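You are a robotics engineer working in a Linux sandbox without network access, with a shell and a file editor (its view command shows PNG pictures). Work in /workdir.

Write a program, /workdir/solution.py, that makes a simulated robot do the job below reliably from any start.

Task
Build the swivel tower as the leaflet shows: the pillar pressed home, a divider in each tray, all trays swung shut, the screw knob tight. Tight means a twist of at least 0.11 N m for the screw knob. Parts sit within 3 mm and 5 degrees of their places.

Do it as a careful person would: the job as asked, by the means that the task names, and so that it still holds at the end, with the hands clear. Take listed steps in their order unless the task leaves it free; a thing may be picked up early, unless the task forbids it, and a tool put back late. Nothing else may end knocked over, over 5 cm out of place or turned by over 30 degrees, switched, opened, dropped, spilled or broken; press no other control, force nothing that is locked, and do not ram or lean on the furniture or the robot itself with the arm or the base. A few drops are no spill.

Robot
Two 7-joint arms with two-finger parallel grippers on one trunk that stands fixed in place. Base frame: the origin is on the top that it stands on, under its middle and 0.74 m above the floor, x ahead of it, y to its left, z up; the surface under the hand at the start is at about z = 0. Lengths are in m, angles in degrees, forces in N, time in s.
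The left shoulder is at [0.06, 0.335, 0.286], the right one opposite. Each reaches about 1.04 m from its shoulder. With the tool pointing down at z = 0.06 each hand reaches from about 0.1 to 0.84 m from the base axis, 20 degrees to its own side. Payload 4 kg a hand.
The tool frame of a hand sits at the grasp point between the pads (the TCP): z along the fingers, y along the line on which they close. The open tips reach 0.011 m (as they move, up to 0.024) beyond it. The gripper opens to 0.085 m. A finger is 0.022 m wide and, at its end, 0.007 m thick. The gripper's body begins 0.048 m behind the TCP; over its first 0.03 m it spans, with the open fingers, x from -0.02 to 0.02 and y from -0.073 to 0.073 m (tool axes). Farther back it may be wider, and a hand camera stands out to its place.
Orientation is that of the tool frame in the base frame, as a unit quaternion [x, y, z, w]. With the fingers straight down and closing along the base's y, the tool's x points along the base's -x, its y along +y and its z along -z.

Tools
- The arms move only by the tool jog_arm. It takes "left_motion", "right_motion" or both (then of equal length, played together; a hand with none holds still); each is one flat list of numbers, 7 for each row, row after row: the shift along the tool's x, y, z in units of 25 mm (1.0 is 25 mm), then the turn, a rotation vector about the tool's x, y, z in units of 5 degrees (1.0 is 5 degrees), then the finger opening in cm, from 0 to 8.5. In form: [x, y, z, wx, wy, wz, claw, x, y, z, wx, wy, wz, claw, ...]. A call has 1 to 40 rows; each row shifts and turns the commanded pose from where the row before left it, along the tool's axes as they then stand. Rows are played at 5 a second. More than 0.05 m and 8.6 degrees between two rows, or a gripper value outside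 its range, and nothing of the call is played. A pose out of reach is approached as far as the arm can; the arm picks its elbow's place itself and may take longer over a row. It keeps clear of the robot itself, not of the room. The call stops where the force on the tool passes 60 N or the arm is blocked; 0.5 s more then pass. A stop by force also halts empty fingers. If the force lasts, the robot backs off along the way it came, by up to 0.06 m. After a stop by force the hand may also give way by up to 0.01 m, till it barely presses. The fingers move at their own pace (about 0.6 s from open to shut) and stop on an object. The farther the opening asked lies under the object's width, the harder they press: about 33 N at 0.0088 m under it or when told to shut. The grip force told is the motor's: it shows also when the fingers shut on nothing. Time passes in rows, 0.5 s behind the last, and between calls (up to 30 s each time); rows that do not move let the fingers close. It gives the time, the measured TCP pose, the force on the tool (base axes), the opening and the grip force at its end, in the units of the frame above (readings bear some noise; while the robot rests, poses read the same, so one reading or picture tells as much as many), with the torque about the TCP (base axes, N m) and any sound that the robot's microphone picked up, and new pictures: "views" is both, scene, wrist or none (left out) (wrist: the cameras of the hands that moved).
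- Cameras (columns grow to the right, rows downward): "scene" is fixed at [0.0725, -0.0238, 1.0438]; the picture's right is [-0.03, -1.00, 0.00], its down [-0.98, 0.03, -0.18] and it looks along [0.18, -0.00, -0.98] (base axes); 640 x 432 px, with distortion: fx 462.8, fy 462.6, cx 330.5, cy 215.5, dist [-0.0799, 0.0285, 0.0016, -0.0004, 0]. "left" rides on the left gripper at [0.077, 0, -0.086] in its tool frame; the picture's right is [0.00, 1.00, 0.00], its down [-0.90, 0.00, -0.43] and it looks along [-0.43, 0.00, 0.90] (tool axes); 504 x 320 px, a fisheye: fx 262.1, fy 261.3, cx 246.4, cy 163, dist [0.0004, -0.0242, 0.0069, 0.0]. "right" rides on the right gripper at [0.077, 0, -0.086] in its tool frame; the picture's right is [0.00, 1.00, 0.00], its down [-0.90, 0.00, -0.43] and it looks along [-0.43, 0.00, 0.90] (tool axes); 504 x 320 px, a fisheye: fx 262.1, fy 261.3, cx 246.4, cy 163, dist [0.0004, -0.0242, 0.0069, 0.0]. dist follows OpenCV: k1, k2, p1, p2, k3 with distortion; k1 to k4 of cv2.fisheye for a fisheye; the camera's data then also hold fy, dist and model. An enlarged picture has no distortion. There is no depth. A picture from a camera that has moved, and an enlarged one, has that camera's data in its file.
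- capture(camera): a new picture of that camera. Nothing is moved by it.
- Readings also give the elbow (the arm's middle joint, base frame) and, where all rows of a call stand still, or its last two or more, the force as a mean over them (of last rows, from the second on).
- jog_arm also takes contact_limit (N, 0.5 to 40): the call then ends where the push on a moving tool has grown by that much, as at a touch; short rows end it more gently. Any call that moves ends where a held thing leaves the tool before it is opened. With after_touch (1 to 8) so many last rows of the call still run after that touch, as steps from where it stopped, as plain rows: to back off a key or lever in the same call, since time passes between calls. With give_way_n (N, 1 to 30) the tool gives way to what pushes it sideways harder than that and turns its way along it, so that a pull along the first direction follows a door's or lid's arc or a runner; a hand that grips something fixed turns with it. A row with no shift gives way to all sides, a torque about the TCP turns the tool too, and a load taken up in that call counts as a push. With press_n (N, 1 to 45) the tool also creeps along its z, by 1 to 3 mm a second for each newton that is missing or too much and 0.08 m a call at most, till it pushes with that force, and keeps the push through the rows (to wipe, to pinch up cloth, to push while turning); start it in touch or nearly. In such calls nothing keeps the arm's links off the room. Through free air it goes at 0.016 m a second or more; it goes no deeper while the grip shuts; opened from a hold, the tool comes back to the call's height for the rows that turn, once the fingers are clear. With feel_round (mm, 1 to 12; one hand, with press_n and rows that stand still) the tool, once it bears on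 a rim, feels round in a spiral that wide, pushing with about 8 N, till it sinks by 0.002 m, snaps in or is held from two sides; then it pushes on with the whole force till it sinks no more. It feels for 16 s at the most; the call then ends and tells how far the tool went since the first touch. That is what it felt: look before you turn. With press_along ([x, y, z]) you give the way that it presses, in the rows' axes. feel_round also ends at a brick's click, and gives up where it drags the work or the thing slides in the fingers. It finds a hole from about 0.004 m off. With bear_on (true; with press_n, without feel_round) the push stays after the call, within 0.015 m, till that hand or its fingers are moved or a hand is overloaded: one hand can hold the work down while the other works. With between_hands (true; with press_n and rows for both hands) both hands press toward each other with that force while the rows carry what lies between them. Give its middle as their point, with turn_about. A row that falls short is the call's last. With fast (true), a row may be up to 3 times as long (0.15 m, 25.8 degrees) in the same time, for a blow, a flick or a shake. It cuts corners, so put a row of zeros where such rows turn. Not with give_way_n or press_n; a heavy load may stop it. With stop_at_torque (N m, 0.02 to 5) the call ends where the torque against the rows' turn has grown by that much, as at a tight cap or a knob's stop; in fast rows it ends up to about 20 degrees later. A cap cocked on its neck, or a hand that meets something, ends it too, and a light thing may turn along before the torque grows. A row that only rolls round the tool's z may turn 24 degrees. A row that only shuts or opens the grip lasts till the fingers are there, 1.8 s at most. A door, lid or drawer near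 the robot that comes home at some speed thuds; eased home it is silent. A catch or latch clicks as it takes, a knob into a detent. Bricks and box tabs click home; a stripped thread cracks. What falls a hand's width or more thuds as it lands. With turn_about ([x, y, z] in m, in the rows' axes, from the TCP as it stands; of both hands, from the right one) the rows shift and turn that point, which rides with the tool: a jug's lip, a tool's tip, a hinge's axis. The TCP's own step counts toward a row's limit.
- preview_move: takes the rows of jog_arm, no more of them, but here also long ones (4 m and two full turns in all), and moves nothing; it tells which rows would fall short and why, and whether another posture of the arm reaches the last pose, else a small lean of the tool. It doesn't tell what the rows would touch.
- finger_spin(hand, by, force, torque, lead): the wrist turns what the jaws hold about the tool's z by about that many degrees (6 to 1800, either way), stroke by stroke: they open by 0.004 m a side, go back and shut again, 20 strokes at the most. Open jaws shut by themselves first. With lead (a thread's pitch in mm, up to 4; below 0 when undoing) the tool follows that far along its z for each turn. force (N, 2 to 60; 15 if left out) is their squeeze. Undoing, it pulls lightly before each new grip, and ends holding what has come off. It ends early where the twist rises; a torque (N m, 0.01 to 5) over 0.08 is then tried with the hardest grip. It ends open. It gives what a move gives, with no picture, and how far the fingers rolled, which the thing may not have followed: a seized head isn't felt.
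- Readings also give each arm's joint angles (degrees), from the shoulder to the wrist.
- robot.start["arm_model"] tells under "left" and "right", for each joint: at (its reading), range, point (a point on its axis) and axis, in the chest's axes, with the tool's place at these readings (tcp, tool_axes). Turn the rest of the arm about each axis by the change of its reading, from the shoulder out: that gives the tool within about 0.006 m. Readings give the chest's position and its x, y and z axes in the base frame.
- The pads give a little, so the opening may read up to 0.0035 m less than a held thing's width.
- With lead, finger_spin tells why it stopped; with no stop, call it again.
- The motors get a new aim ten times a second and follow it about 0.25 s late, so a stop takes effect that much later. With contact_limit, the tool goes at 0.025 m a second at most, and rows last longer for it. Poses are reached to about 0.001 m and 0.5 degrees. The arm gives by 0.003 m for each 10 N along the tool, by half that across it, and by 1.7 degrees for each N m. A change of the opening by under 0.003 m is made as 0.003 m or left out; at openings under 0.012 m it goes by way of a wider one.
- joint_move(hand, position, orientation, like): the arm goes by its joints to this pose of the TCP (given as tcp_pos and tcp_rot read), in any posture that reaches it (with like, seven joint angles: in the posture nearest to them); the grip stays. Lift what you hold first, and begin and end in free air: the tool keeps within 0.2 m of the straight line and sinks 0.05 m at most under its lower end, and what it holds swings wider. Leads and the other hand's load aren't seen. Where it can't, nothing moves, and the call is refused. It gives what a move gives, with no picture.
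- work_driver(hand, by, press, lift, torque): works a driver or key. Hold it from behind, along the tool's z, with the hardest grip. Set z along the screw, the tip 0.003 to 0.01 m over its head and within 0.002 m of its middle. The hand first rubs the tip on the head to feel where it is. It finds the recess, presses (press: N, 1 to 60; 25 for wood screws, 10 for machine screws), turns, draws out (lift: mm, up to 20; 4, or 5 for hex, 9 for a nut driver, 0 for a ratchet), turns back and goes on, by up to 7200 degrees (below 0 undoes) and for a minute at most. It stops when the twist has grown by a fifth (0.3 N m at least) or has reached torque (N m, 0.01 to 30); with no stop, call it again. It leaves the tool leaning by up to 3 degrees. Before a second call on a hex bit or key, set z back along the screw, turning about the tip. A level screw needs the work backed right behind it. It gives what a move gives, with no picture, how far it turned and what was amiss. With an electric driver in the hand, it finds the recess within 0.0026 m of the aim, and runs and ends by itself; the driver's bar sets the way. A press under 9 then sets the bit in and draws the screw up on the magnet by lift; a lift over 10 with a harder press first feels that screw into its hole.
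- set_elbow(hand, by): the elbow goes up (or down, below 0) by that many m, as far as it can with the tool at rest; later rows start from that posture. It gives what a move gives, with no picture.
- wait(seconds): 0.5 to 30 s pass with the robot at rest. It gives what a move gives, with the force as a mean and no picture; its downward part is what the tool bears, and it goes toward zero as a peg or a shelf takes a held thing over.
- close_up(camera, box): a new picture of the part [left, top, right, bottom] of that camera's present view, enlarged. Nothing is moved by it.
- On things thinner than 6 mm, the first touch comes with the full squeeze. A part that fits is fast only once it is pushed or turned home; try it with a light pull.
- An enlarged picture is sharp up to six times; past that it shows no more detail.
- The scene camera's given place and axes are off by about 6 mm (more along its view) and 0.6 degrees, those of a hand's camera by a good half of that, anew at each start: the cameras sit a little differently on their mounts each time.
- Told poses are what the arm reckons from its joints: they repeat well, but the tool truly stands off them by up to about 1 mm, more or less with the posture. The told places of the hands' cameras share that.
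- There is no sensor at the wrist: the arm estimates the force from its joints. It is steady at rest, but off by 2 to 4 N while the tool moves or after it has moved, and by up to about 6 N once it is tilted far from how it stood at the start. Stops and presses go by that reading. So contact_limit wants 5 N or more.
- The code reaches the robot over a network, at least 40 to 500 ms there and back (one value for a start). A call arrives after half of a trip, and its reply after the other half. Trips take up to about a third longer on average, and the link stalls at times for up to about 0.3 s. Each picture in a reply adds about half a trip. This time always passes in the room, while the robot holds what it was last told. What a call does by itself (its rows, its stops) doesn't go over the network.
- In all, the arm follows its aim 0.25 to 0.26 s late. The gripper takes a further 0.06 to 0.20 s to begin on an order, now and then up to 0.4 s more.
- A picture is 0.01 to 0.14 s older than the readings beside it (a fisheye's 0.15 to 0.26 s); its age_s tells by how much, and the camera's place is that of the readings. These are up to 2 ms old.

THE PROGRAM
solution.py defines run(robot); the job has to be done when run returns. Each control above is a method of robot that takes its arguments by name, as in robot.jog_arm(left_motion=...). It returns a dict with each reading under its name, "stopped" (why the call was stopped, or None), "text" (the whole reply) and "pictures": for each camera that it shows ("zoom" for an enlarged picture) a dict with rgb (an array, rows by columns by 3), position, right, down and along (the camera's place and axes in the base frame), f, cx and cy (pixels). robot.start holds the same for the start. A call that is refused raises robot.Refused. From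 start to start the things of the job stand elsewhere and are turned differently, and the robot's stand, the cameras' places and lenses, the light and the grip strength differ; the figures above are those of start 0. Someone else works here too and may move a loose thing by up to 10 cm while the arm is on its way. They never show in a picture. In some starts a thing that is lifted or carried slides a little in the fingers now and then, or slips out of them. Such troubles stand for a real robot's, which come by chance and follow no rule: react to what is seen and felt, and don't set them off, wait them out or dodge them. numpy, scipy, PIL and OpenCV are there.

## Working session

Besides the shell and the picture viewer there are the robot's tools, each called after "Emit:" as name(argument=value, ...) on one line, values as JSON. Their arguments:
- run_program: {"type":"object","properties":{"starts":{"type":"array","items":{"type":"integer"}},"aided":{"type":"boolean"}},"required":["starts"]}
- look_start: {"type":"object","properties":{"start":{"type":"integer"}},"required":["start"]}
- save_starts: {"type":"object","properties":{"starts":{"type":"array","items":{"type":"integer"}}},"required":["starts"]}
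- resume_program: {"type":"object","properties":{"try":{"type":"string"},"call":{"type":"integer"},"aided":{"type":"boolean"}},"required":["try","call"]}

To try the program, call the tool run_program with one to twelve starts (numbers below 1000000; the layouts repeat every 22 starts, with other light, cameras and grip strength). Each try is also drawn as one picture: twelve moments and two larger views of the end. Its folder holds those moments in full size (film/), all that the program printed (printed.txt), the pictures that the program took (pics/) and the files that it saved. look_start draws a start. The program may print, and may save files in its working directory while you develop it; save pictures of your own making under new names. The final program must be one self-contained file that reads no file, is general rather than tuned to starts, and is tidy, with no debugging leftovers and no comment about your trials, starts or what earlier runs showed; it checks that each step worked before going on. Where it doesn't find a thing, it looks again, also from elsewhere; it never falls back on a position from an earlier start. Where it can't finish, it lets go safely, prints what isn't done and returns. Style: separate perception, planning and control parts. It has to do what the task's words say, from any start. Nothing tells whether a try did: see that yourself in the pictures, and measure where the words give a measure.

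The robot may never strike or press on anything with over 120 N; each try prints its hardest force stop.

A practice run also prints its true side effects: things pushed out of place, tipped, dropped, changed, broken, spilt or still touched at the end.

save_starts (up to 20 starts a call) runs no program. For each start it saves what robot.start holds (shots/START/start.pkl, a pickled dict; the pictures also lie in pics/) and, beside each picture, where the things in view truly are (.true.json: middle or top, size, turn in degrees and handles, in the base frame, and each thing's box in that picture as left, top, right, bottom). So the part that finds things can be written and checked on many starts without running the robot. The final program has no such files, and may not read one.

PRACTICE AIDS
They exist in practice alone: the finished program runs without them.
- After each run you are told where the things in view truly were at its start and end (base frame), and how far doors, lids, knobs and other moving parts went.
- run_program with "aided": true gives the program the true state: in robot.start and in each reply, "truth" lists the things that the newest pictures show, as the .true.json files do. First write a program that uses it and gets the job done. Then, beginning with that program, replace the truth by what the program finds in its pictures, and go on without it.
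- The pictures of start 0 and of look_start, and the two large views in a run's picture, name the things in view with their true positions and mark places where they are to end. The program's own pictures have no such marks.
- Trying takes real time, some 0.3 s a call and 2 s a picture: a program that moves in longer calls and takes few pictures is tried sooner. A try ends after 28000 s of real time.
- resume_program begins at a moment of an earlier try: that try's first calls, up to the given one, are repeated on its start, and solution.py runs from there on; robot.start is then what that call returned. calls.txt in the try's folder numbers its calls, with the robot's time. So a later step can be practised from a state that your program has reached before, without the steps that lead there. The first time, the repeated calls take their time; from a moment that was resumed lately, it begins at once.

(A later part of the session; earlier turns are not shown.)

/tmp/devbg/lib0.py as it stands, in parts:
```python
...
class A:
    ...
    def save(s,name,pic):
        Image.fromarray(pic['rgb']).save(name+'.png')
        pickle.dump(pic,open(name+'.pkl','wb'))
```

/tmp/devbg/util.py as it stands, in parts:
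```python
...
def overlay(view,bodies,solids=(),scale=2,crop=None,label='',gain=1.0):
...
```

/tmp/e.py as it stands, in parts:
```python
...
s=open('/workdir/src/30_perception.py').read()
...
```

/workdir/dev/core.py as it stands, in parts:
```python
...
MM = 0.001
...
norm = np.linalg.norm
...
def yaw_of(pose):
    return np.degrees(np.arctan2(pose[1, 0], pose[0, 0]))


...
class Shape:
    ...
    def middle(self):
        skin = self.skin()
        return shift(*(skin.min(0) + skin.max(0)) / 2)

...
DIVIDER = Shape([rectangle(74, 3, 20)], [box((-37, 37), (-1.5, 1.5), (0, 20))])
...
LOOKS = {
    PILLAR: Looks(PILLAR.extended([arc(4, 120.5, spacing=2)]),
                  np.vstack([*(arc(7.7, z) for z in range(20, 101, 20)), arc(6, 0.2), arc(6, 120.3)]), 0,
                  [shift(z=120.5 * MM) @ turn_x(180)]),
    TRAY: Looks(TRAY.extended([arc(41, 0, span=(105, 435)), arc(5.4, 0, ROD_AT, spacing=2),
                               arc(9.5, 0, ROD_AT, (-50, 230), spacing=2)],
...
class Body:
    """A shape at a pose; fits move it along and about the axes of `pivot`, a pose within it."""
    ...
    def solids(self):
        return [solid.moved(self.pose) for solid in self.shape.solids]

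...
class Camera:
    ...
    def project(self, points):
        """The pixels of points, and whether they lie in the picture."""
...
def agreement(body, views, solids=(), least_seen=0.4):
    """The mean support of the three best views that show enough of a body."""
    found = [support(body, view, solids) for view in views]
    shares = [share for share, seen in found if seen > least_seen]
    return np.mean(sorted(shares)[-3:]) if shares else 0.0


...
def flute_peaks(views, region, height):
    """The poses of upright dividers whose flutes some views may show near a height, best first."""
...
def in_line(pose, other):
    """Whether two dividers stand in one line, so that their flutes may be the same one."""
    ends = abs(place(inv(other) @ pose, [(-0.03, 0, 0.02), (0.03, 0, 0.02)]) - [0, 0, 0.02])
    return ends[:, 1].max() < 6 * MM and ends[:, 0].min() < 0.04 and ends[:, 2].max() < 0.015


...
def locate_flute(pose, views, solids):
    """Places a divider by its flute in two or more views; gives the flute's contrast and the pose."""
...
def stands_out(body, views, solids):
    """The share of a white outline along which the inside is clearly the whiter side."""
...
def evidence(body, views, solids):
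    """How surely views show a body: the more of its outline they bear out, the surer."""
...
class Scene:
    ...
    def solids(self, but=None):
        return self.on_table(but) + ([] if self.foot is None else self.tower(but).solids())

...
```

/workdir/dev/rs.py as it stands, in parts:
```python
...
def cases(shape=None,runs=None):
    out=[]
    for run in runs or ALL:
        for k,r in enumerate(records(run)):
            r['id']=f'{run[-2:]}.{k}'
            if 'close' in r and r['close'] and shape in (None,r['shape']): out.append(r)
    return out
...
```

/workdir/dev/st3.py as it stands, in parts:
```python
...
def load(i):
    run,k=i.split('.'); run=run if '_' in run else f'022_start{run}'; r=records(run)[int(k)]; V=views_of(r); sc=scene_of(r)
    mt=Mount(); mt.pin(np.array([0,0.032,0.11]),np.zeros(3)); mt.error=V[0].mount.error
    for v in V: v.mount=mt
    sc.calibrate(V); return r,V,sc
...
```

Emit:
run_program(starts=[0,2,3,7,9,11,16,18], aided=true)

```text
start 0: the program ran to its end; ended at 1327 s after 383 calls; force stops 0; side effects: none; picture: runs/023_start0/film.png
truly, at the start (base frame, m): tower foot middle [0.259, -0.058, 0.076], turned 17.0 degrees; blue round tray middle [0.276, -0.271, 0.012], turned -22.0 degrees; white divider middle [0.48, -0.233, 0.018], turned 0.0 degrees; green round tray middle [0.207, 0.213, 0.012], turned -80.0 degrees; white divider middle [0.48, -0.259, 0.018], turned 0.0 degrees; yellow round tray middle [0.396, -0.148, 0.012], turned -1.0 degrees; white divider middle [0.48, -0.285, 0.018], turned 0.0 degrees; orange round tray middle [0.266, 0.096, 0.012], turned -78.0 degrees; white divider middle [0.48, -0.311, 0.018], turned 0.0 degrees; red round tray middle [0.449, 0.125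, 0.012], turned 102.0 degrees; white divider middle [0.48, -0.337, 0.018], turned 0.0 degrees; tower lid middle [0.419, -0.006, 0.012], turned -77.0 degrees; white pillar middle [0.475, -0.13, 0.068], turned -90.0 degrees; screw knob middle [0.379, -0.297, 0.011], turned 85.0 degrees; leaflet middle [0.639, -0.09, 0.133], turned -90.0 degrees; jute twine reel middle [0.395, 0.215, 0.022], turned -90.0 degrees
truly, at the end (base frame, m): tower foot middle [0.259, -0.057, 0.076], turned 16.0 degrees; blue round tray middle [0.265, -0.057, 0.027], turned 16.0 degrees; white divider middle [0.48, -0.234, 0.018], turned 0.0 degrees; green round tray middle [0.207, 0.213, 0.012], turned -80.0 degrees; white divider middle [0.48, -0.259, 0.018], turned 0.0 degrees; yellow round tray middle [0.396, -0.148, 0.012], turned -1.0 degrees; white divider middle [0.48, -0.285, 0.018], turned 0.0 degrees; orange round tray middle [0.266, 0.096, 0.012], turned -78.0 degrees; white divider middle [0.48, -0.311, 0.018], turned 0.0 degrees; red round tray middle [0.449, 0.125, 0.012], turned 102.0 degrees; white divider middle [0.48, -0.337, 0.018], turned 0.0 degrees; tower lid middle [0.419, -0.006, 0.012], turned -77.0 degrees; white pillar middle [0.22, -0.077, 0.08], turned -59.0 degrees; screw knob middle [0.379, -0.297, 0.011], turned 85.0 degrees; grooved base middle [0.3, -0.7, 0.008], turned -90.0 degrees; jute twine reel middle [0.395, 0.215, 0.022], turned -90.0 degrees
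pillar: DROPPED 20
 0.08 off [0, 2, 0] z68 t0/0
ok 54
blue tray: DROPPED 64
 0.08 off [1, 0, -1] z21 t12/13
ok 107
divider of the blue tray: DROPPED 116
 0.12 none; true at [29, -26] z18 t0
 0.12 none; true at [189, -26] z18 t0
 0.08 none; true at [-8, 88] z18 t0
 0.12 none; true at [29, -186] z18 t0
 0.12 none; true at [-131, -26] z18 t0
 0.12 none; true at [189, 134] z18 t0
 0.12 none; true at [189, -186] z18 t0
 0.12 none; true at [-131, 134] z18 t0
 0.12 none; true at [-131, -186] z18 t0
 0.12 none; true at [349, -26] z18 t0
 0.12 none; true at [29, 294] z18 t0
 0.12 none; true at [29, -346] z18 t0
 0.12 none; true at [109, 54] z18 t0
 0.12 none; true at [109, -106] z18 t0
 0.12 none; true at [-51, 54] z18 t0
 0.12 none; true at [-51, -106] z18 t0
 0.12 none; true at [349, 134] z18 t0
 0.12 none; true at [349, -186] z18 t0
 0.12 none; true at [189, 294] z18 t0
 0.12 none; true at [189, -346] z18 t0
 0.12 none; true at [-131, 294] z18 t0
 0.12 none; true at [-131, -346] z18 t0
 0.12 none; true at [349, 294] z18 t0
 0.12 none; true at [349, -346] z18 t0
 0.12 none; true at [29, 454] z18 t0
 0.12 none; true at [29, -506] z18 t0
 0.12 none; true at [269, 54] z18 t0
 0.12 none; true at [269, -106] z18 t0
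 0.12 none; true at [109, 214] z18 t0
 0.12 none; true at [109, -266] z18 t0
 0.12 none; true at [-51, 214] z18 t0
 0.12 none; true at [-51, -266] z18 t0
 0.12 none; true at [-211, 54] z18 t0
 0.12 none; true at [-211, -106] z18 t0
 0.12 none; true at [189, 454] z18 t0
 0.12 none; true at [189, -506] z18 t0
 0.12 none; true at [-131, 454] z18 t0
 0.12 none; true at [-131, -506] z18 t0
 0.12 none; true at [349, 454] z18 t0
 0.12 none; true at [349, -506] z18 t0
FAILED the divider of the blue tray is nowhere to be seen

start 2: the program ran to its end; ended at 521 s after 207 calls; force stops 0; side effects: none; picture: runs/023_start2/film.png
truly, at the start (base frame, m): tower foot middle [0.193, 0.019, 0.076], turned 37.0 degrees; blue round tray middle [0.206, -0.16, 0.012], turned -154.0 degrees; white divider middle [0.48, -0.133, 0.018], turned 0.0 degrees; green round tray middle [0.249, 0.329, 0.012], turned 61.0 degrees; white divider middle [0.48, -0.159, 0.018], turned 0.0 degrees; yellow round tray middle [0.335, -0.188, 0.012], turned -165.0 degrees; white divider middle [0.48, -0.185, 0.018], turned 0.0 degrees; orange round tray middle [0.245, 0.193, 0.012], turned -69.0 degrees; white divider middle [0.48, -0.211, 0.018], turned 0.0 degrees; red round tray middle [0.391, 0.219, 0.012], turned 88.0 degrees; white divider middle [0.48, -0.237, 0.018], turned 0.0 degrees; tower lid middle [0.435, 0.101, 0.012], turned -87.0 degrees; white pillar middle [0.475, -0.03, 0.068], turned -90.0 degrees; screw knob middle [0.332, 0.011, 0.011], turned -168.0 degrees; jute twine reel middle [0.395, 0.315, 0.022], turned -90.0 degrees; leaflet middle [0.645, 0.028, 0.133], turned -90.0 degrees
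truly, at the end (base frame, m): tower foot middle [0.192, 0.018, 0.076], turned 39.0 degrees; blue round tray middle [0.198, 0.019, 0.027], turned 38.0 degrees; white divider middle [0.201, 0.013, 0.028], turned 39.0 degrees; green round tray middle [0.249, 0.329, 0.012], turned 61.0 degrees; white divider middle [0.48, -0.159, 0.018], turned 0.0 degrees; yellow round tray middle [0.335, -0.188, 0.012], turned -165.0 degrees; white divider middle [0.48, -0.185, 0.018], turned 0.0 degrees; orange round tray middle [0.245, 0.193, 0.012], turned -69.0 degrees; white divider middle [0.48, -0.211, 0.018], turned 0.0 degrees; red round tray middle [0.391, 0.219, 0.012], turned 88.0 degrees; white divider middle [0.48, -0.237, 0.018], turned 0.0 degrees; tower lid middle [0.435, 0.101, 0.012], turned -87.0 degrees; white pillar middle [0.164, -0.017, 0.08], turned -106.0 degrees; screw knob middle [0.356, 0.01, 0.011], turned 168.0 degrees; jute twine reel middle [0.395, 0.315, 0.022], turned -90.0 degrees; leaflet middle [0.645, 0.028, 0.133], turned -90.0 degrees
pillar: DROPPED 20
 0.08 off [1, -2, 0] z8 t90/90
ok 75
blue tray: DROPPED 85
 0.08 off [0, 0, 0] z12 t0/0
ok 122
divider of the blue tray: DROPPED 131
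 0.08 off [1, -1, 0] z10 t0/0
ok 169
knob: DROPPED 178
 0.08 off [1, -3, 0] z10 t0/0
ok 206

start 3: the program ran to its end; ended at 576 s after 203 calls; force stops 0; side effects: none; picture: runs/023_start3/film.png
truly, at the start (base frame, m): tower foot middle [0.262, -0.054, 0.076], turned 74.0 degrees; blue round tray middle [0.186, -0.24, 0.012], turned 156.0 degrees; white divider middle [0.48, -0.233, 0.018], turned 0.0 degrees; green round tray middle [0.261, 0.223, 0.012], turned -100.0 degrees; white divider middle [0.48, -0.259, 0.018], turned 0.0 degrees; yellow round tray middle [0.35, -0.295, 0.012], turned 79.0 degrees; white divider middle [0.48, -0.285, 0.018], turned 0.0 degrees; orange round tray middle [0.248, 0.105, 0.012], turned -84.0 degrees; white divider middle [0.48, -0.311, 0.018], turned 0.0 degrees; red round tray middle [0.462, 0.104, 0.012], turned -92.0 degrees; white divider middle [0.48, -0.337, 0.018], turned 0.0 degrees; tower lid middle [0.414, -0.014, 0.012], turned -87.0 degrees; white pillar middle [0.475, -0.13, 0.068], turned -90.0 degrees; screw knob middle [0.574, -0.347, 0.011], turned -66.0 degrees; jute twine reel middle [0.395, 0.215, 0.022], turned -90.0 degrees; sloping panel middle [0.355, -0.437, 0.043], turned -90.0 degrees
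truly, at the end (base frame, m): tower foot middle [0.262, -0.053, 0.076], turned 73.0 degrees; blue round tray middle [0.266, -0.048, 0.027], turned 74.0 degrees; white divider middle [0.271, -0.05, 0.028], turned -107.0 degrees; green round tray middle [0.261, 0.223, 0.012], turned -100.0 degrees; white divider middle [0.48, -0.259, 0.018], turned 0.0 degrees; yellow round tray middle [0.35, -0.295, 0.012], turned 79.0 degrees; white divider middle [0.48, -0.285, 0.018], turned 0.0 degrees; orange round tray middle [0.248, 0.105, 0.012], turned -84.0 degrees; white divider middle [0.48, -0.311, 0.018], turned 0.0 degrees; red round tray middle [0.462, 0.104, 0.012], turned -92.0 degrees; white divider middle [0.48, -0.337, 0.018], turned 0.0 degrees; tower lid middle [0.434, -0.04, 0.012], turned 90.0 degrees; white pillar middle [0.258, -0.097, 0.08], turned -114.0 degrees; screw knob middle [0.574, -0.347, 0.011], turned -66.0 degrees; leaflet middle [0.644, -0.088, 0.133], turned -90.0 degrees; jute twine reel middle [0.395, 0.215, 0.022], turned -90.0 degrees
pillar: DROPPED 20
 0.08 off [-1, -1, 0] z64 t0/0
ok 53
ok 73
divider of the blue tray: DROPPED 82
 0.12 none; true at [82, -76] z10 t0
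 0.12 none; true at [242, -76] z10 t0
 0.08 off [30, -42, 4] z14 t96/0
divider of the blue tray: no hand can get at it
 0.08 off [33, -42, 5] z15 t102/0
divider of the blue tray: no hand can get at it
 0.08 off [0, 0, 0] z10 t0/0
ok 158
lid: DROPPED 168
 0.08 off [-2, -3, 0] z22 t10/10
ok 202

start 7: the program crashed; ended at 1505 s after 403 calls; force stops 0; side effects: none; picture: runs/023_start7/film.png
truly, at the start (base frame, m): tower foot middle [0.24, -0.056, 0.076], turned 93.0 degrees; blue round tray middle [0.255, -0.21, 0.012], turned -177.0 degrees; white divider middle [0.48, -0.233, 0.018], turned 0.0 degrees; green round tray middle [0.168, 0.214, 0.012], turned 66.0 degrees; white divider middle [0.48, -0.259, 0.018], turned 0.0 degrees; yellow round tray middle [0.372, -0.171, 0.012], turned 4.0 degrees; white divider middle [0.48, -0.285, 0.018], turned 0.0 degrees; orange round tray middle [0.188, 0.081, 0.012], turned 70.0 degrees; white divider middle [0.48, -0.311, 0.018], turned 0.0 degrees; red round tray middle [0.432, 0.133, 0.012], turned -86.0 degrees; white divider middle [0.48, -0.337, 0.018], turned 0.0 degrees; tower lid middle [0.392, 0.0, 0.012], turned -110.0 degrees; white pillar middle [0.475, -0.13, 0.068], turned -90.0 degrees; screw knob middle [0.361, -0.277, 0.011], turned -109.0 degrees; jute twine reel middle [0.395, 0.215, 0.022], turned -90.0 degrees; sloping panel middle [0.355, -0.437, 0.043], turned -90.0 degrees
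truly, at the end (base frame, m): tower foot middle [0.24, -0.057, 0.076], turned 93.0 degrees; blue round tray middle [0.242, -0.05, 0.027], turned 93.0 degrees; white divider middle [0.332, -0.114, 0.018], turned 4.0 degrees; green round tray middle [0.168, 0.214, 0.012], turned 66.0 degrees; white divider middle [0.48, -0.259, 0.018], turned 0.0 degrees; yellow round tray middle [0.372, -0.171, 0.012], turned 4.0 degrees; white divider middle [0.48, -0.285, 0.018], turned 0.0 degrees; orange round tray middle [0.188, 0.081, 0.012], turned 70.0 degrees; white divider middle [0.48, -0.311, 0.018], turned 0.0 degrees; red round tray middle [0.432, 0.133, 0.012], turned -86.0 degrees; white divider middle [0.48, -0.337, 0.018], turned 0.0 degrees; tower lid middle [0.392, 0.0, 0.012], turned -110.0 degrees; white pillar middle [0.251, -0.099, 0.08], turned -103.0 degrees; screw knob middle [0.361, -0.277, 0.011], turned -109.0 degrees; jute twine reel middle [0.395, 0.215, 0.022], turned -90.0 degrees; grooved base middle [0.3, -0.7, 0.008], turned -90.0 degrees
2 none; true at [164, 115] z18 t23
 0.12 none; true at [-156, 435] z18 t23
 0.12 none; true at [-156, -205] z18 t23
 0.12 none; true at [-76, 195] z18 t23
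 0.12 none; true at [-76, 35] z18 t23
 0.12 none; true at [-236, 195] z18 t23
 0.12 none; true at [-236, 35] z18 t23
 0.12 none; true at [164, 275] z18 t23
 0.12 none; true at [164, -45] z18 t23
 0.12 none; true at [4, 435] z18 t23
 0.12 none; true at [4, -205] z18 t23
 0.12 none; true at [-316, 435] z18 t23
 0.12 none; true at [-316, -205] z18 t23
 0.12 none; true at [164, 435] z18 t23
 0.12 none; true at [164, -205] z18 t23
 0.12 none; true at [-156, 595] z18 t23
 0.12 none; true at [-156, -365] z18 t23
 0.12 none; true at [84, 195] z18 t23
 0.12 none; true at [84, 35] z18 t23
 0.12 none; true at [-76, 355] z18 t23
 0.12 none; true at [-76, -125] z18 t23
 0.12 none; true at [-236, 355] z18 t23
 0.12 none; true at [-236, -125] z18 t23
 0.12 none; true at [4, 595] z18 t23
Traceback (most recent call last):
  File "solution.py", line 2949, in run
    _go(_job(robot))
    ~~~^^^^^^^^^^^^^
  File "solution.py", line 3029, in _go
    try: job.persist(step, action); print("ok", job.robot._n)
         ~~~~~~~~~~~^^^^^^^^^^^^^^
  File "solution.py", line 2284, in persist
    return action(step)
  File "solution.py", line 2296, in add
    self.fetch(step)
    ~~~~~~~~~~^^^^^^
  File "solution.py", line 2522, in fetch
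    self.search(step)
    ~~~~~~~~~~~^^^^^^
  File "solution.py", line 2383, in search
    views = self.look_round(spot, place(spot, arc(125, 20)[:, :3]))
  File "solution.py", line 2362, in look_round
    self.take(arm, route)
    ~~~~~~~~~^^^^^^^^^^^^
  File "solution.py", line 2453, in take
    arm.take(route)
    ~~~~~~~~^^^^^^^
  File "solution.py", line 2135, in take
    self.follow(way)
    ~~~~~~~~~~~^^^^^
  File "solution.py", line 2127, in follow
    short = self.play([*poses, poses[-1]])[1]
            ~~~~~~~~~^^^^^^^^^^^^^^^^^^^^^
  File "solution.py", line 2112, in play
    reply = self.robot.jog_arm(**{f"{self.side}_motion": self.rows(part)}, **options)
  File "solution.py", line 2917, in call
    if reply["clock"] - s._t0 > LIMIT: raise RuntimeError("dev time limit")
                                       ^^^^^^^^^^^^^^^^^^^^^^^^^^^^^^^^^^^^
RuntimeError: dev time limit

start 9: the program ran to its end; ended at 445 s after 200 calls; force stops 0; side effects: none; picture: runs/023_start9/film.png
truly, at the start (base frame, m): tower foot middle [0.279, -0.303, 0.076], turned 13.0 degrees; blue round tray middle [0.094, -0.457, 0.012], turned -33.0 degrees; white divider middle [0.48, -0.433, 0.018], turned 0.0 degrees; green round tray middle [0.26, 0.029, 0.012], turned -176.0 degrees; white divider middle [0.48, -0.459, 0.018], turned 0.0 degrees; yellow round tray middle [0.354, -0.466, 0.012], turned -172.0 degrees; white divider middle [0.48, -0.485, 0.018], turned 0.0 degrees; orange round tray middle [0.213, -0.141, 0.012], turned -93.0 degrees; white divider middle [0.48, -0.511, 0.018], turned 0.0 degrees; red round tray middle [0.482, -0.089, 0.012], turned 175.0 degrees; white divider middle [0.48, -0.537, 0.018], turned 0.0 degrees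; tower lid middle [0.44, -0.225, 0.012], turned -100.0 degrees; white pillar middle [0.475, -0.33, 0.068], turned -90.0 degrees; screw knob middle [0.229, -0.492, 0.011], turned 90.0 degrees; sloping panel middle [0.355, -0.637, 0.043], turned -90.0 degrees; sloping panel middle [0.355, -0.671, 0.043], turned -90.0 degrees
truly, at the end (base frame, m): tower foot middle [0.28, -0.301, 0.076], turned 12.0 degrees; blue round tray middle [0.286, -0.302, 0.027], turned 12.0 degrees; white divider middle [0.288, -0.309, 0.028], turned 12.0 degrees; green round tray middle [0.287, -0.303, 0.051], turned 13.0 degrees; white divider middle [0.289, -0.309, 0.052], turned 12.0 degrees; yellow round tray middle [0.354, -0.466, 0.012], turned -172.0 degrees; white divider middle [0.48, -0.485, 0.018], turned 0.0 degrees; orange round tray middle [0.213, -0.141, 0.012], turned -93.0 degrees; white divider middle [0.48, -0.511, 0.018], turned 0.0 degrees; red round tray middle [0.482, -0.089, 0.012], turned 175.0 degrees; white divider middle [0.48, -0.537, 0.018], turned 0.0 degrees; tower lid middle [0.44, -0.225, 0.012], turned -100.0 degrees; white pillar middle [0.24, -0.32, 0.08], turned -168.0 degrees; screw knob middle [0.229, -0.492, 0.011], turned 90.0 degrees; big cardboard bundle middle [0.465, 0.27, 0.018], turned -90.0 degrees; jute twine reel middle [0.395, 0.015, 0.022], turned -90.0 degrees
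ok 27
ok 47
divider of the blue tray: DROPPED 56
 0.08 off [0, -1, 0] z18 t0/0
divider of the blue tray: it met something above its place
ok 102
green tray: DROPPED 113
 0.08 off [0, 1, 0] z12 t0/0
ok 149
divider of the green tray: DROPPED 158
 0.08 off [1, -1, 0] z10 t0/0
ok 199

start 11: the program ran to its end; ended at 792 s after 268 calls; force stops 0; side effects: none; picture: runs/023_start11/film.png
truly, at the start (base frame, m): tower foot middle [0.225, 0.252, 0.076], turned 166.0 degrees; blue round tray middle [0.164, 0.055, 0.012], turned 141.0 degrees; white divider middle [0.48, 0.067, 0.018], turned 0.0 degrees; green round tray middle [0.248, 0.524, 0.012], turned -90.0 degrees; white divider middle [0.48, 0.041, 0.018], turned 0.0 degrees; yellow round tray middle [0.337, 0.047, 0.012], turned -158.0 degrees; white divider middle [0.48, 0.015, 0.018], turned 0.0 degrees; orange round tray middle [0.21, 0.412, 0.012], turned -82.0 degrees; white divider middle [0.48, -0.011, 0.018], turned 0.0 degrees; red round tray middle [0.391, 0.423, 0.012], turned 70.0 degrees; white divider middle [0.48, -0.037, 0.018], turned 0.0 degrees; tower lid middle [0.4, 0.275, 0.012], turned -78.0 degrees; white pillar middle [0.475, 0.17, 0.068], turned -90.0 degrees; screw knob middle [0.36, 0.157, 0.011], turned 95.0 degrees; jute twine reel middle [0.395, 0.515, 0.022], turned -90.0 degrees; sloping panel middle [0.355, -0.137, 0.043], turned -90.0 degrees
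truly, at the end (base frame, m): tower foot middle [0.224, 0.252, 0.076], turned 165.0 degrees; blue round tray middle [0.218, 0.256, 0.027], turned 166.0 degrees; white divider middle [0.221, 0.262, 0.028], turned -14.0 degrees; green round tray middle [0.248, 0.524, 0.012], turned -90.0 degrees; white divider middle [0.48, 0.041, 0.018], turned 0.0 degrees; yellow round tray middle [0.337, 0.047, 0.012], turned -158.0 degrees; white divider middle [0.48, 0.015, 0.018], turned 0.0 degrees; orange round tray middle [0.21, 0.412, 0.012], turned -82.0 degrees; white divider middle [0.48, -0.011, 0.018], turned 0.0 degrees; red round tray middle [0.391, 0.423, 0.012], turned 70.0 degrees; white divider middle [0.48, -0.037, 0.018], turned 0.0 degrees; tower lid middle [0.424, 0.259, 0.012], turned -180.0 degrees; white pillar middle [0.268, 0.249, 0.08], turned -66.0 degrees; screw knob middle [0.386, -0.061, 0.011], turned -119.0 degrees; sloping panel middle [0.355, -0.137, 0.043], turned -90.0 degrees; sloping panel middle [0.355, -0.171, 0.043], turned -90.0 degrees
ok 31
blue tray: DROPPED 41
 0.08 off [0, 1, 0] z12 t0/0
ok 78
divider of the blue tray: DROPPED 88
 0.08 off [-1, 0, 0] z2 t90/90
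ok 151
lid: DROPPED 161
 0.08 off [-3, -1, 0] z12 t0/0
ok 189
knob: DROPPED 199
 0.12 none; true at [183, -128] z14 t90
 0.12 none; true at [343, -128] z14 t90
 0.12 none; true at [183, 32] z14 t90
 0.12 none; true at [183, -288] z14 t90
 0.08 off [-1, 1, -1] z13 t90/90
ok 267

start 16: the program ran to its end; ended at 708 s after 238 calls; force stops 0; side effects: none; picture: runs/023_start16/film.png
truly, at the start (base frame, m): tower foot middle [0.239, -0.185, 0.076], turned -35.0 degrees; blue round tray middle [0.22, -0.362, 0.012], turned 91.0 degrees; white divider middle [0.48, -0.333, 0.018], turned 0.0 degrees; green round tray middle [0.217, 0.12, 0.012], turned -94.0 degrees; white divider middle [0.48, -0.359, 0.018], turned 0.0 degrees; yellow round tray middle [0.349, -0.364, 0.012], turned -165.0 degrees; white divider middle [0.48, -0.385, 0.018], turned 0.0 degrees; orange round tray middle [0.184, 0.003, 0.012], turned -83.0 degrees; white divider middle [0.48, -0.411, 0.018], turned 0.0 degrees; red round tray middle [0.417, 0.01, 0.012], turned 103.0 degrees; white divider middle [0.48, -0.437, 0.018], turned 0.0 degrees; tower lid middle [0.412, -0.129, 0.012], turned -100.0 degrees; white pillar middle [0.475, -0.23, 0.068], turned -90.0 degrees; screw knob middle [0.336, -0.469, 0.011], turned -103.0 degrees; jute twine reel middle [0.395, 0.115, 0.022], turned -90.0 degrees; sloping panel middle [0.355, -0.537, 0.043], turned -90.0 degrees
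truly, at the end (base frame, m): tower foot middle [0.235, -0.184, 0.076], turned -37.0 degrees; blue round tray middle [0.238, -0.189, 0.027], turned -37.0 degrees; white divider middle [0.234, -0.194, 0.028], turned -37.0 degrees; green round tray middle [0.217, 0.12, 0.012], turned -94.0 degrees; white divider middle [0.48, -0.359, 0.018], turned 0.0 degrees; yellow round tray middle [0.349, -0.364, 0.012], turned -165.0 degrees; white divider middle [0.48, -0.385, 0.018], turned 0.0 degrees; orange round tray middle [0.184, 0.003, 0.012], turned -83.0 degrees; white divider middle [0.48, -0.411, 0.018], turned 0.0 degrees; red round tray middle [0.417, 0.01, 0.012], turned 103.0 degrees; white divider middle [0.48, -0.437, 0.018], turned 0.0 degrees; tower lid middle [0.457, -0.121, 0.012], turned -90.0 degrees; white pillar middle [0.196, -0.165, 0.08], turned -52.0 degrees; screw knob middle [0.266, 0.052, 0.011], turned -57.0 degrees; jute twine reel middle [0.395, 0.115, 0.022], turned -90.0 degrees; big cardboard bundle middle [0.465, 0.37, 0.018], turned -90.0 degrees
ok 31
blue tray: DROPPED 41
 0.08 off [2, 0, 0] z12 t0/0
ok 80
divider of the blue tray: the right arm fell short: stopped in row 4 (right hand): the held thing left the tool; the commanded pose is now the measured one
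 0.08 off [0, 1, 0] z18 t0/0
divider of the blue tray: DROPPED 115
 0.08 off [1, 0, 0] z10 t0/0
divider of the blue tray: it met something above its place
ok 160
lid: DROPPED 170
 0.08 off [-2, 0, 0] z12 t0/0
ok 198
knob: DROPPED 208
 0.08 off [0, 0, 0] z10 t0/0
ok 237

start 18: the program ran to its end; ended at 476 s after 186 calls; force stops 0; side effects: none; picture: runs/023_start18/film.png
truly, at the start (base frame, m): tower foot middle [0.224, -0.081, 0.076], turned -102.0 degrees; blue round tray middle [0.176, -0.239, 0.012], turned -101.0 degrees; white divider middle [0.48, -0.183, 0.018], turned 0.0 degrees; green round tray middle [0.203, 0.257, 0.012], turned 175.0 degrees; white divider middle [0.48, -0.209, 0.018], turned 0.0 degrees; yellow round tray middle [0.375, -0.221, 0.012], turned -160.0 degrees; white divider middle [0.48, -0.235, 0.018], turned 0.0 degrees; orange round tray middle [0.187, 0.119, 0.012], turned 173.0 degrees; white divider middle [0.48, -0.261, 0.018], turned 0.0 degrees; red round tray middle [0.336, 0.16, 0.012], turned 102.0 degrees; white divider middle [0.48, -0.287, 0.018], turned 0.0 degrees; tower lid middle [0.472, 0.051, 0.012], turned -3.0 degrees; white pillar middle [0.475, -0.08, 0.068], turned -90.0 degrees; screw knob middle [0.388, -0.328, 0.011], turned -80.0 degrees; jute twine reel middle [0.395, 0.265, 0.022], turned -90.0 degrees; leaflet middle [0.64, -0.028, 0.133], turned -91.0 degrees
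truly, at the end (base frame, m): tower foot middle [0.225, -0.082, 0.076], turned -103.0 degrees; blue round tray middle [0.222, -0.088, 0.027], turned -103.0 degrees; white divider middle [0.216, -0.086, 0.028], turned -103.0 degrees; green round tray middle [0.203, 0.257, 0.012], turned 175.0 degrees; white divider middle [0.48, -0.209, 0.018], turned 0.0 degrees; yellow round tray middle [0.375, -0.221, 0.012], turned -160.0 degrees; white divider middle [0.48, -0.235, 0.018], turned 0.0 degrees; orange round tray middle [0.187, 0.119, 0.012], turned 173.0 degrees; white divider middle [0.48, -0.261, 0.018], turned 0.0 degrees; red round tray middle [0.336, 0.16, 0.012], turned 102.0 degrees; white divider middle [0.48, -0.287, 0.018], turned 0.0 degrees; tower lid middle [0.396, -0.061, 0.012], turned -90.0 degrees; white pillar middle [0.226, -0.038, 0.08], turned -118.0 degrees; screw knob middle [0.388, -0.328, 0.011], turned -80.0 degrees; leaflet middle [0.64, -0.028, 0.133], turned -91.0 degrees; sloping panel middle [0.355, -0.387, 0.043], turned -90.0 degrees
pillar: DROPPED 20
 0.08 off [-1, 1, 0] z68 t0/0
ok 54
ok 76
divider of the blue tray: DROPPED 85
 0.12 none; true at [100, -36] z10 t0
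 0.12 none; true at [260, -36] z10 t0
 0.12 none; true at [100, 124] z10 t0
 0.12 none; true at [100, -196] z10 t0
 0.08 off [0, 0, 0] z10 t0/0
ok 148
lid: DROPPED 157
 0.08 off [1, -3, 0] z12 t0/0
ok 185
```

```bash
cd /workdir; for s in 0 3 7 18; do python3 - <<EOF
import pickle
c=pickle.load(open('runs/023_start$s/cases.pkl','rb'))
c=[r for r in c if r['shape']=='DIVIDER'][:(16 if $s==7 else 10)]
pickle.dump(c,open('dev/data/res_023_start$s.pkl','wb')); print($s,[(k,r['reach'],[(1000*(t['centre'][:2]-r['near'][:2,3])).round().astype(int).tolist() for t in r['truth']][:1],r['found'] is not None) for k,r in enumerate(c)][:9])
EOF
done; cd dev; cat > st4.py <<'EOF'
from st3 import *
ims=[]
for i in sys.argv[1:]:
    r,V,sc=load(i); so=sc.solids(); t=min(r['truth'],key=lambda t:norm(t['centre'][:2]-r['near'][:2,3])); reg=[r['near'][:2,3]-r['reach'],r['near'][:2,3]+r['reach']]
    known=[b.pose for b in sc.loose.values() if b.shape is DIVIDER]; tried=[]
    for p in flute_peaks(V,reg,0.027):
        if len(tried)<8 and not any(in_line(p,o) for o in known+tried): tried.append(p)
    print(i,t['centre'],t['tilt'],t['yaw'])
    for p in tried:
        c,q=locate_flute(p,V,so); print('  ',((p[:2,3]-t['centre'][:2])/MM).round(),round(yaw_of(p)),'->',round(float(c),2),(((q@DIVIDER.middle())[:3,3]-t['centre'])/MM).round(),[bool(in_line(q,o)) for o in known].count(True))
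    b=r['found'] is not None and Body(LOOKS[DIVIDER].shape,r['found'])
    if b: print('found',evidence(b,V,so),agreement(b,V,so,0.1),stands_out(b,V,so))
    for v in V:
        c=v.project(np.array([t['centre']]))[0][0]; ims.append(overlay(v,[b],so,1)[::1,::1] if b else cv2.resize(cv2.getRectSubPix(v.picture['rgb'],(252,252),tuple(c)),(504,504),interpolation=cv2.INTER_CUBIC))
save(ims,3)
EOF
OMP_NUM_THREADS=1 python3 st4.py 023_start0.0 023_start7.0 023_start3.3
```

```text
0 [(0, 0.12, [[29, -26]], False), (1, 0.12, [[189, -26]], False), (2, 0.12, [[29, 134]], True), (3, 0.08, [[-8, 88]], False), (4, 0.12, [[29, -186]], False), (5, 0.12, [[-131, -26]], False), (6, 0.12, [[189, 134]], False), (7, 0.12, [[189, -186]], False), (8, 0.12, [[-131, 134]], False)]
3 [(0, 0.12, [[82, -76]], False), (1, 0.12, [[242, -76]], False), (2, 0.12, [[82, 84]], True), (3, 0.08, [[0, 0]], True), (4, 0.12, [[-30, 32]], True), (5, 0.08, [[0, 0]], True), (6, 0.12, [[-33, 51]], True), (7, 0.08, [[-1, 0]], True)]
7 [(0, 0.12, [[83, -62]], False), (1, 0.12, [[243, -62]], False), (2, 0.12, [[83, 98]], False), (3, 0.12, [[83, -222]], False), (4, 0.12, [[-77, -62]], False), (5, 0.12, [[243, 98]], False), (6, 0.12, [[243, -222]], False), (7, 0.12, [[-77, 98]], True), (8, 0.08, [[-140, 184]], True)]
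18 [(0, 0.12, [[100, -36]], False), (1, 0.12, [[260, -36]], False), (2, 0.12, [[100, 124]], False), (3, 0.12, [[100, -196]], False), (4, 0.12, [[-60, -36]], True), (5, 0.08, [[0, 0]], True)]
023_start0.0 [0.48, -0.234, 0.018] 0 0.0
   [-2. -0.] 0 -> 0.0 [ 1.  2. -1.] 0
   [-111.   69.] 90 -> 0.0 [-115.   66.   -1.] 0
   [-97.  56.] 132 -> 0.0 [-98.  59.  -1.] 0
   [-105.   82.] 92 -> 0.0 [-114.   88.   -1.] 0
   [-70. 141.] 90 -> 0.0 [-74. 146.  -1.] 0
   [-77. 142.] 90 -> 0.0 [-74. 154.  -1.] 0
   [-96. 101.] 48 -> 0.0 [-95.  98.  -1.] 0
   [-117.  103.] 90 -> 0.0 [-119.  102.   -1.] 0
023_start7.0 [0.332, -0.114, 0.018] 23 4.0
   [-7. -5.] 5 -> 0.0 [ 1. -3. -1.] 0
   [-117.   56.] 130 -> 0.0 [-115.   55.   -1.] 0
   [-95.  45.] 150 -> 0.0 [-104.   47.   -1.] 0
   [-134.  157.] 155 -> 0.0 [-135.  161.   -1.] 0
   [-161.  179.] 90 -> 0.0 [-164.  176.   -1.] 0
   [-107.   55.] 102 -> 0.0 [-107.   51.   -1.] 0
   [-106.   66.] 95 -> 0.0 [-110.   72.   -1.] 0
   [-131.  162.] 168 -> 0.0 [-128.  160.   -1.] 0
023_start3.3 [0.442, -0.205, 0.01] 0 0.0
   [ 3. -1.] 0 -> 0.51 [ 0. -0.  0.] 0
   [ 25. -34.] 42 -> 0.0 [ 26. -31.   7.] 0
   [ 18. -21.] 28 -> 0.0 [ 16. -23.   7.] 0
   [ 11. -33.] 42 -> 0.0 [ 13. -26.   7.] 0
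   [ 50. -22.] 118 -> 0.0 [ 51. -14.   7.] 0
   [ 41. -37.] 42 -> 0.0 [ 43. -36.   7.] 0
   [ 55. -37.] 40 -> 0.0 [ 56. -38.   7.] 0
   [ 15. -41.] 138 -> 0.0 [ 12. -35.   7.] 0
found 2.321461028856892 0.4923022718441629 0.876
```

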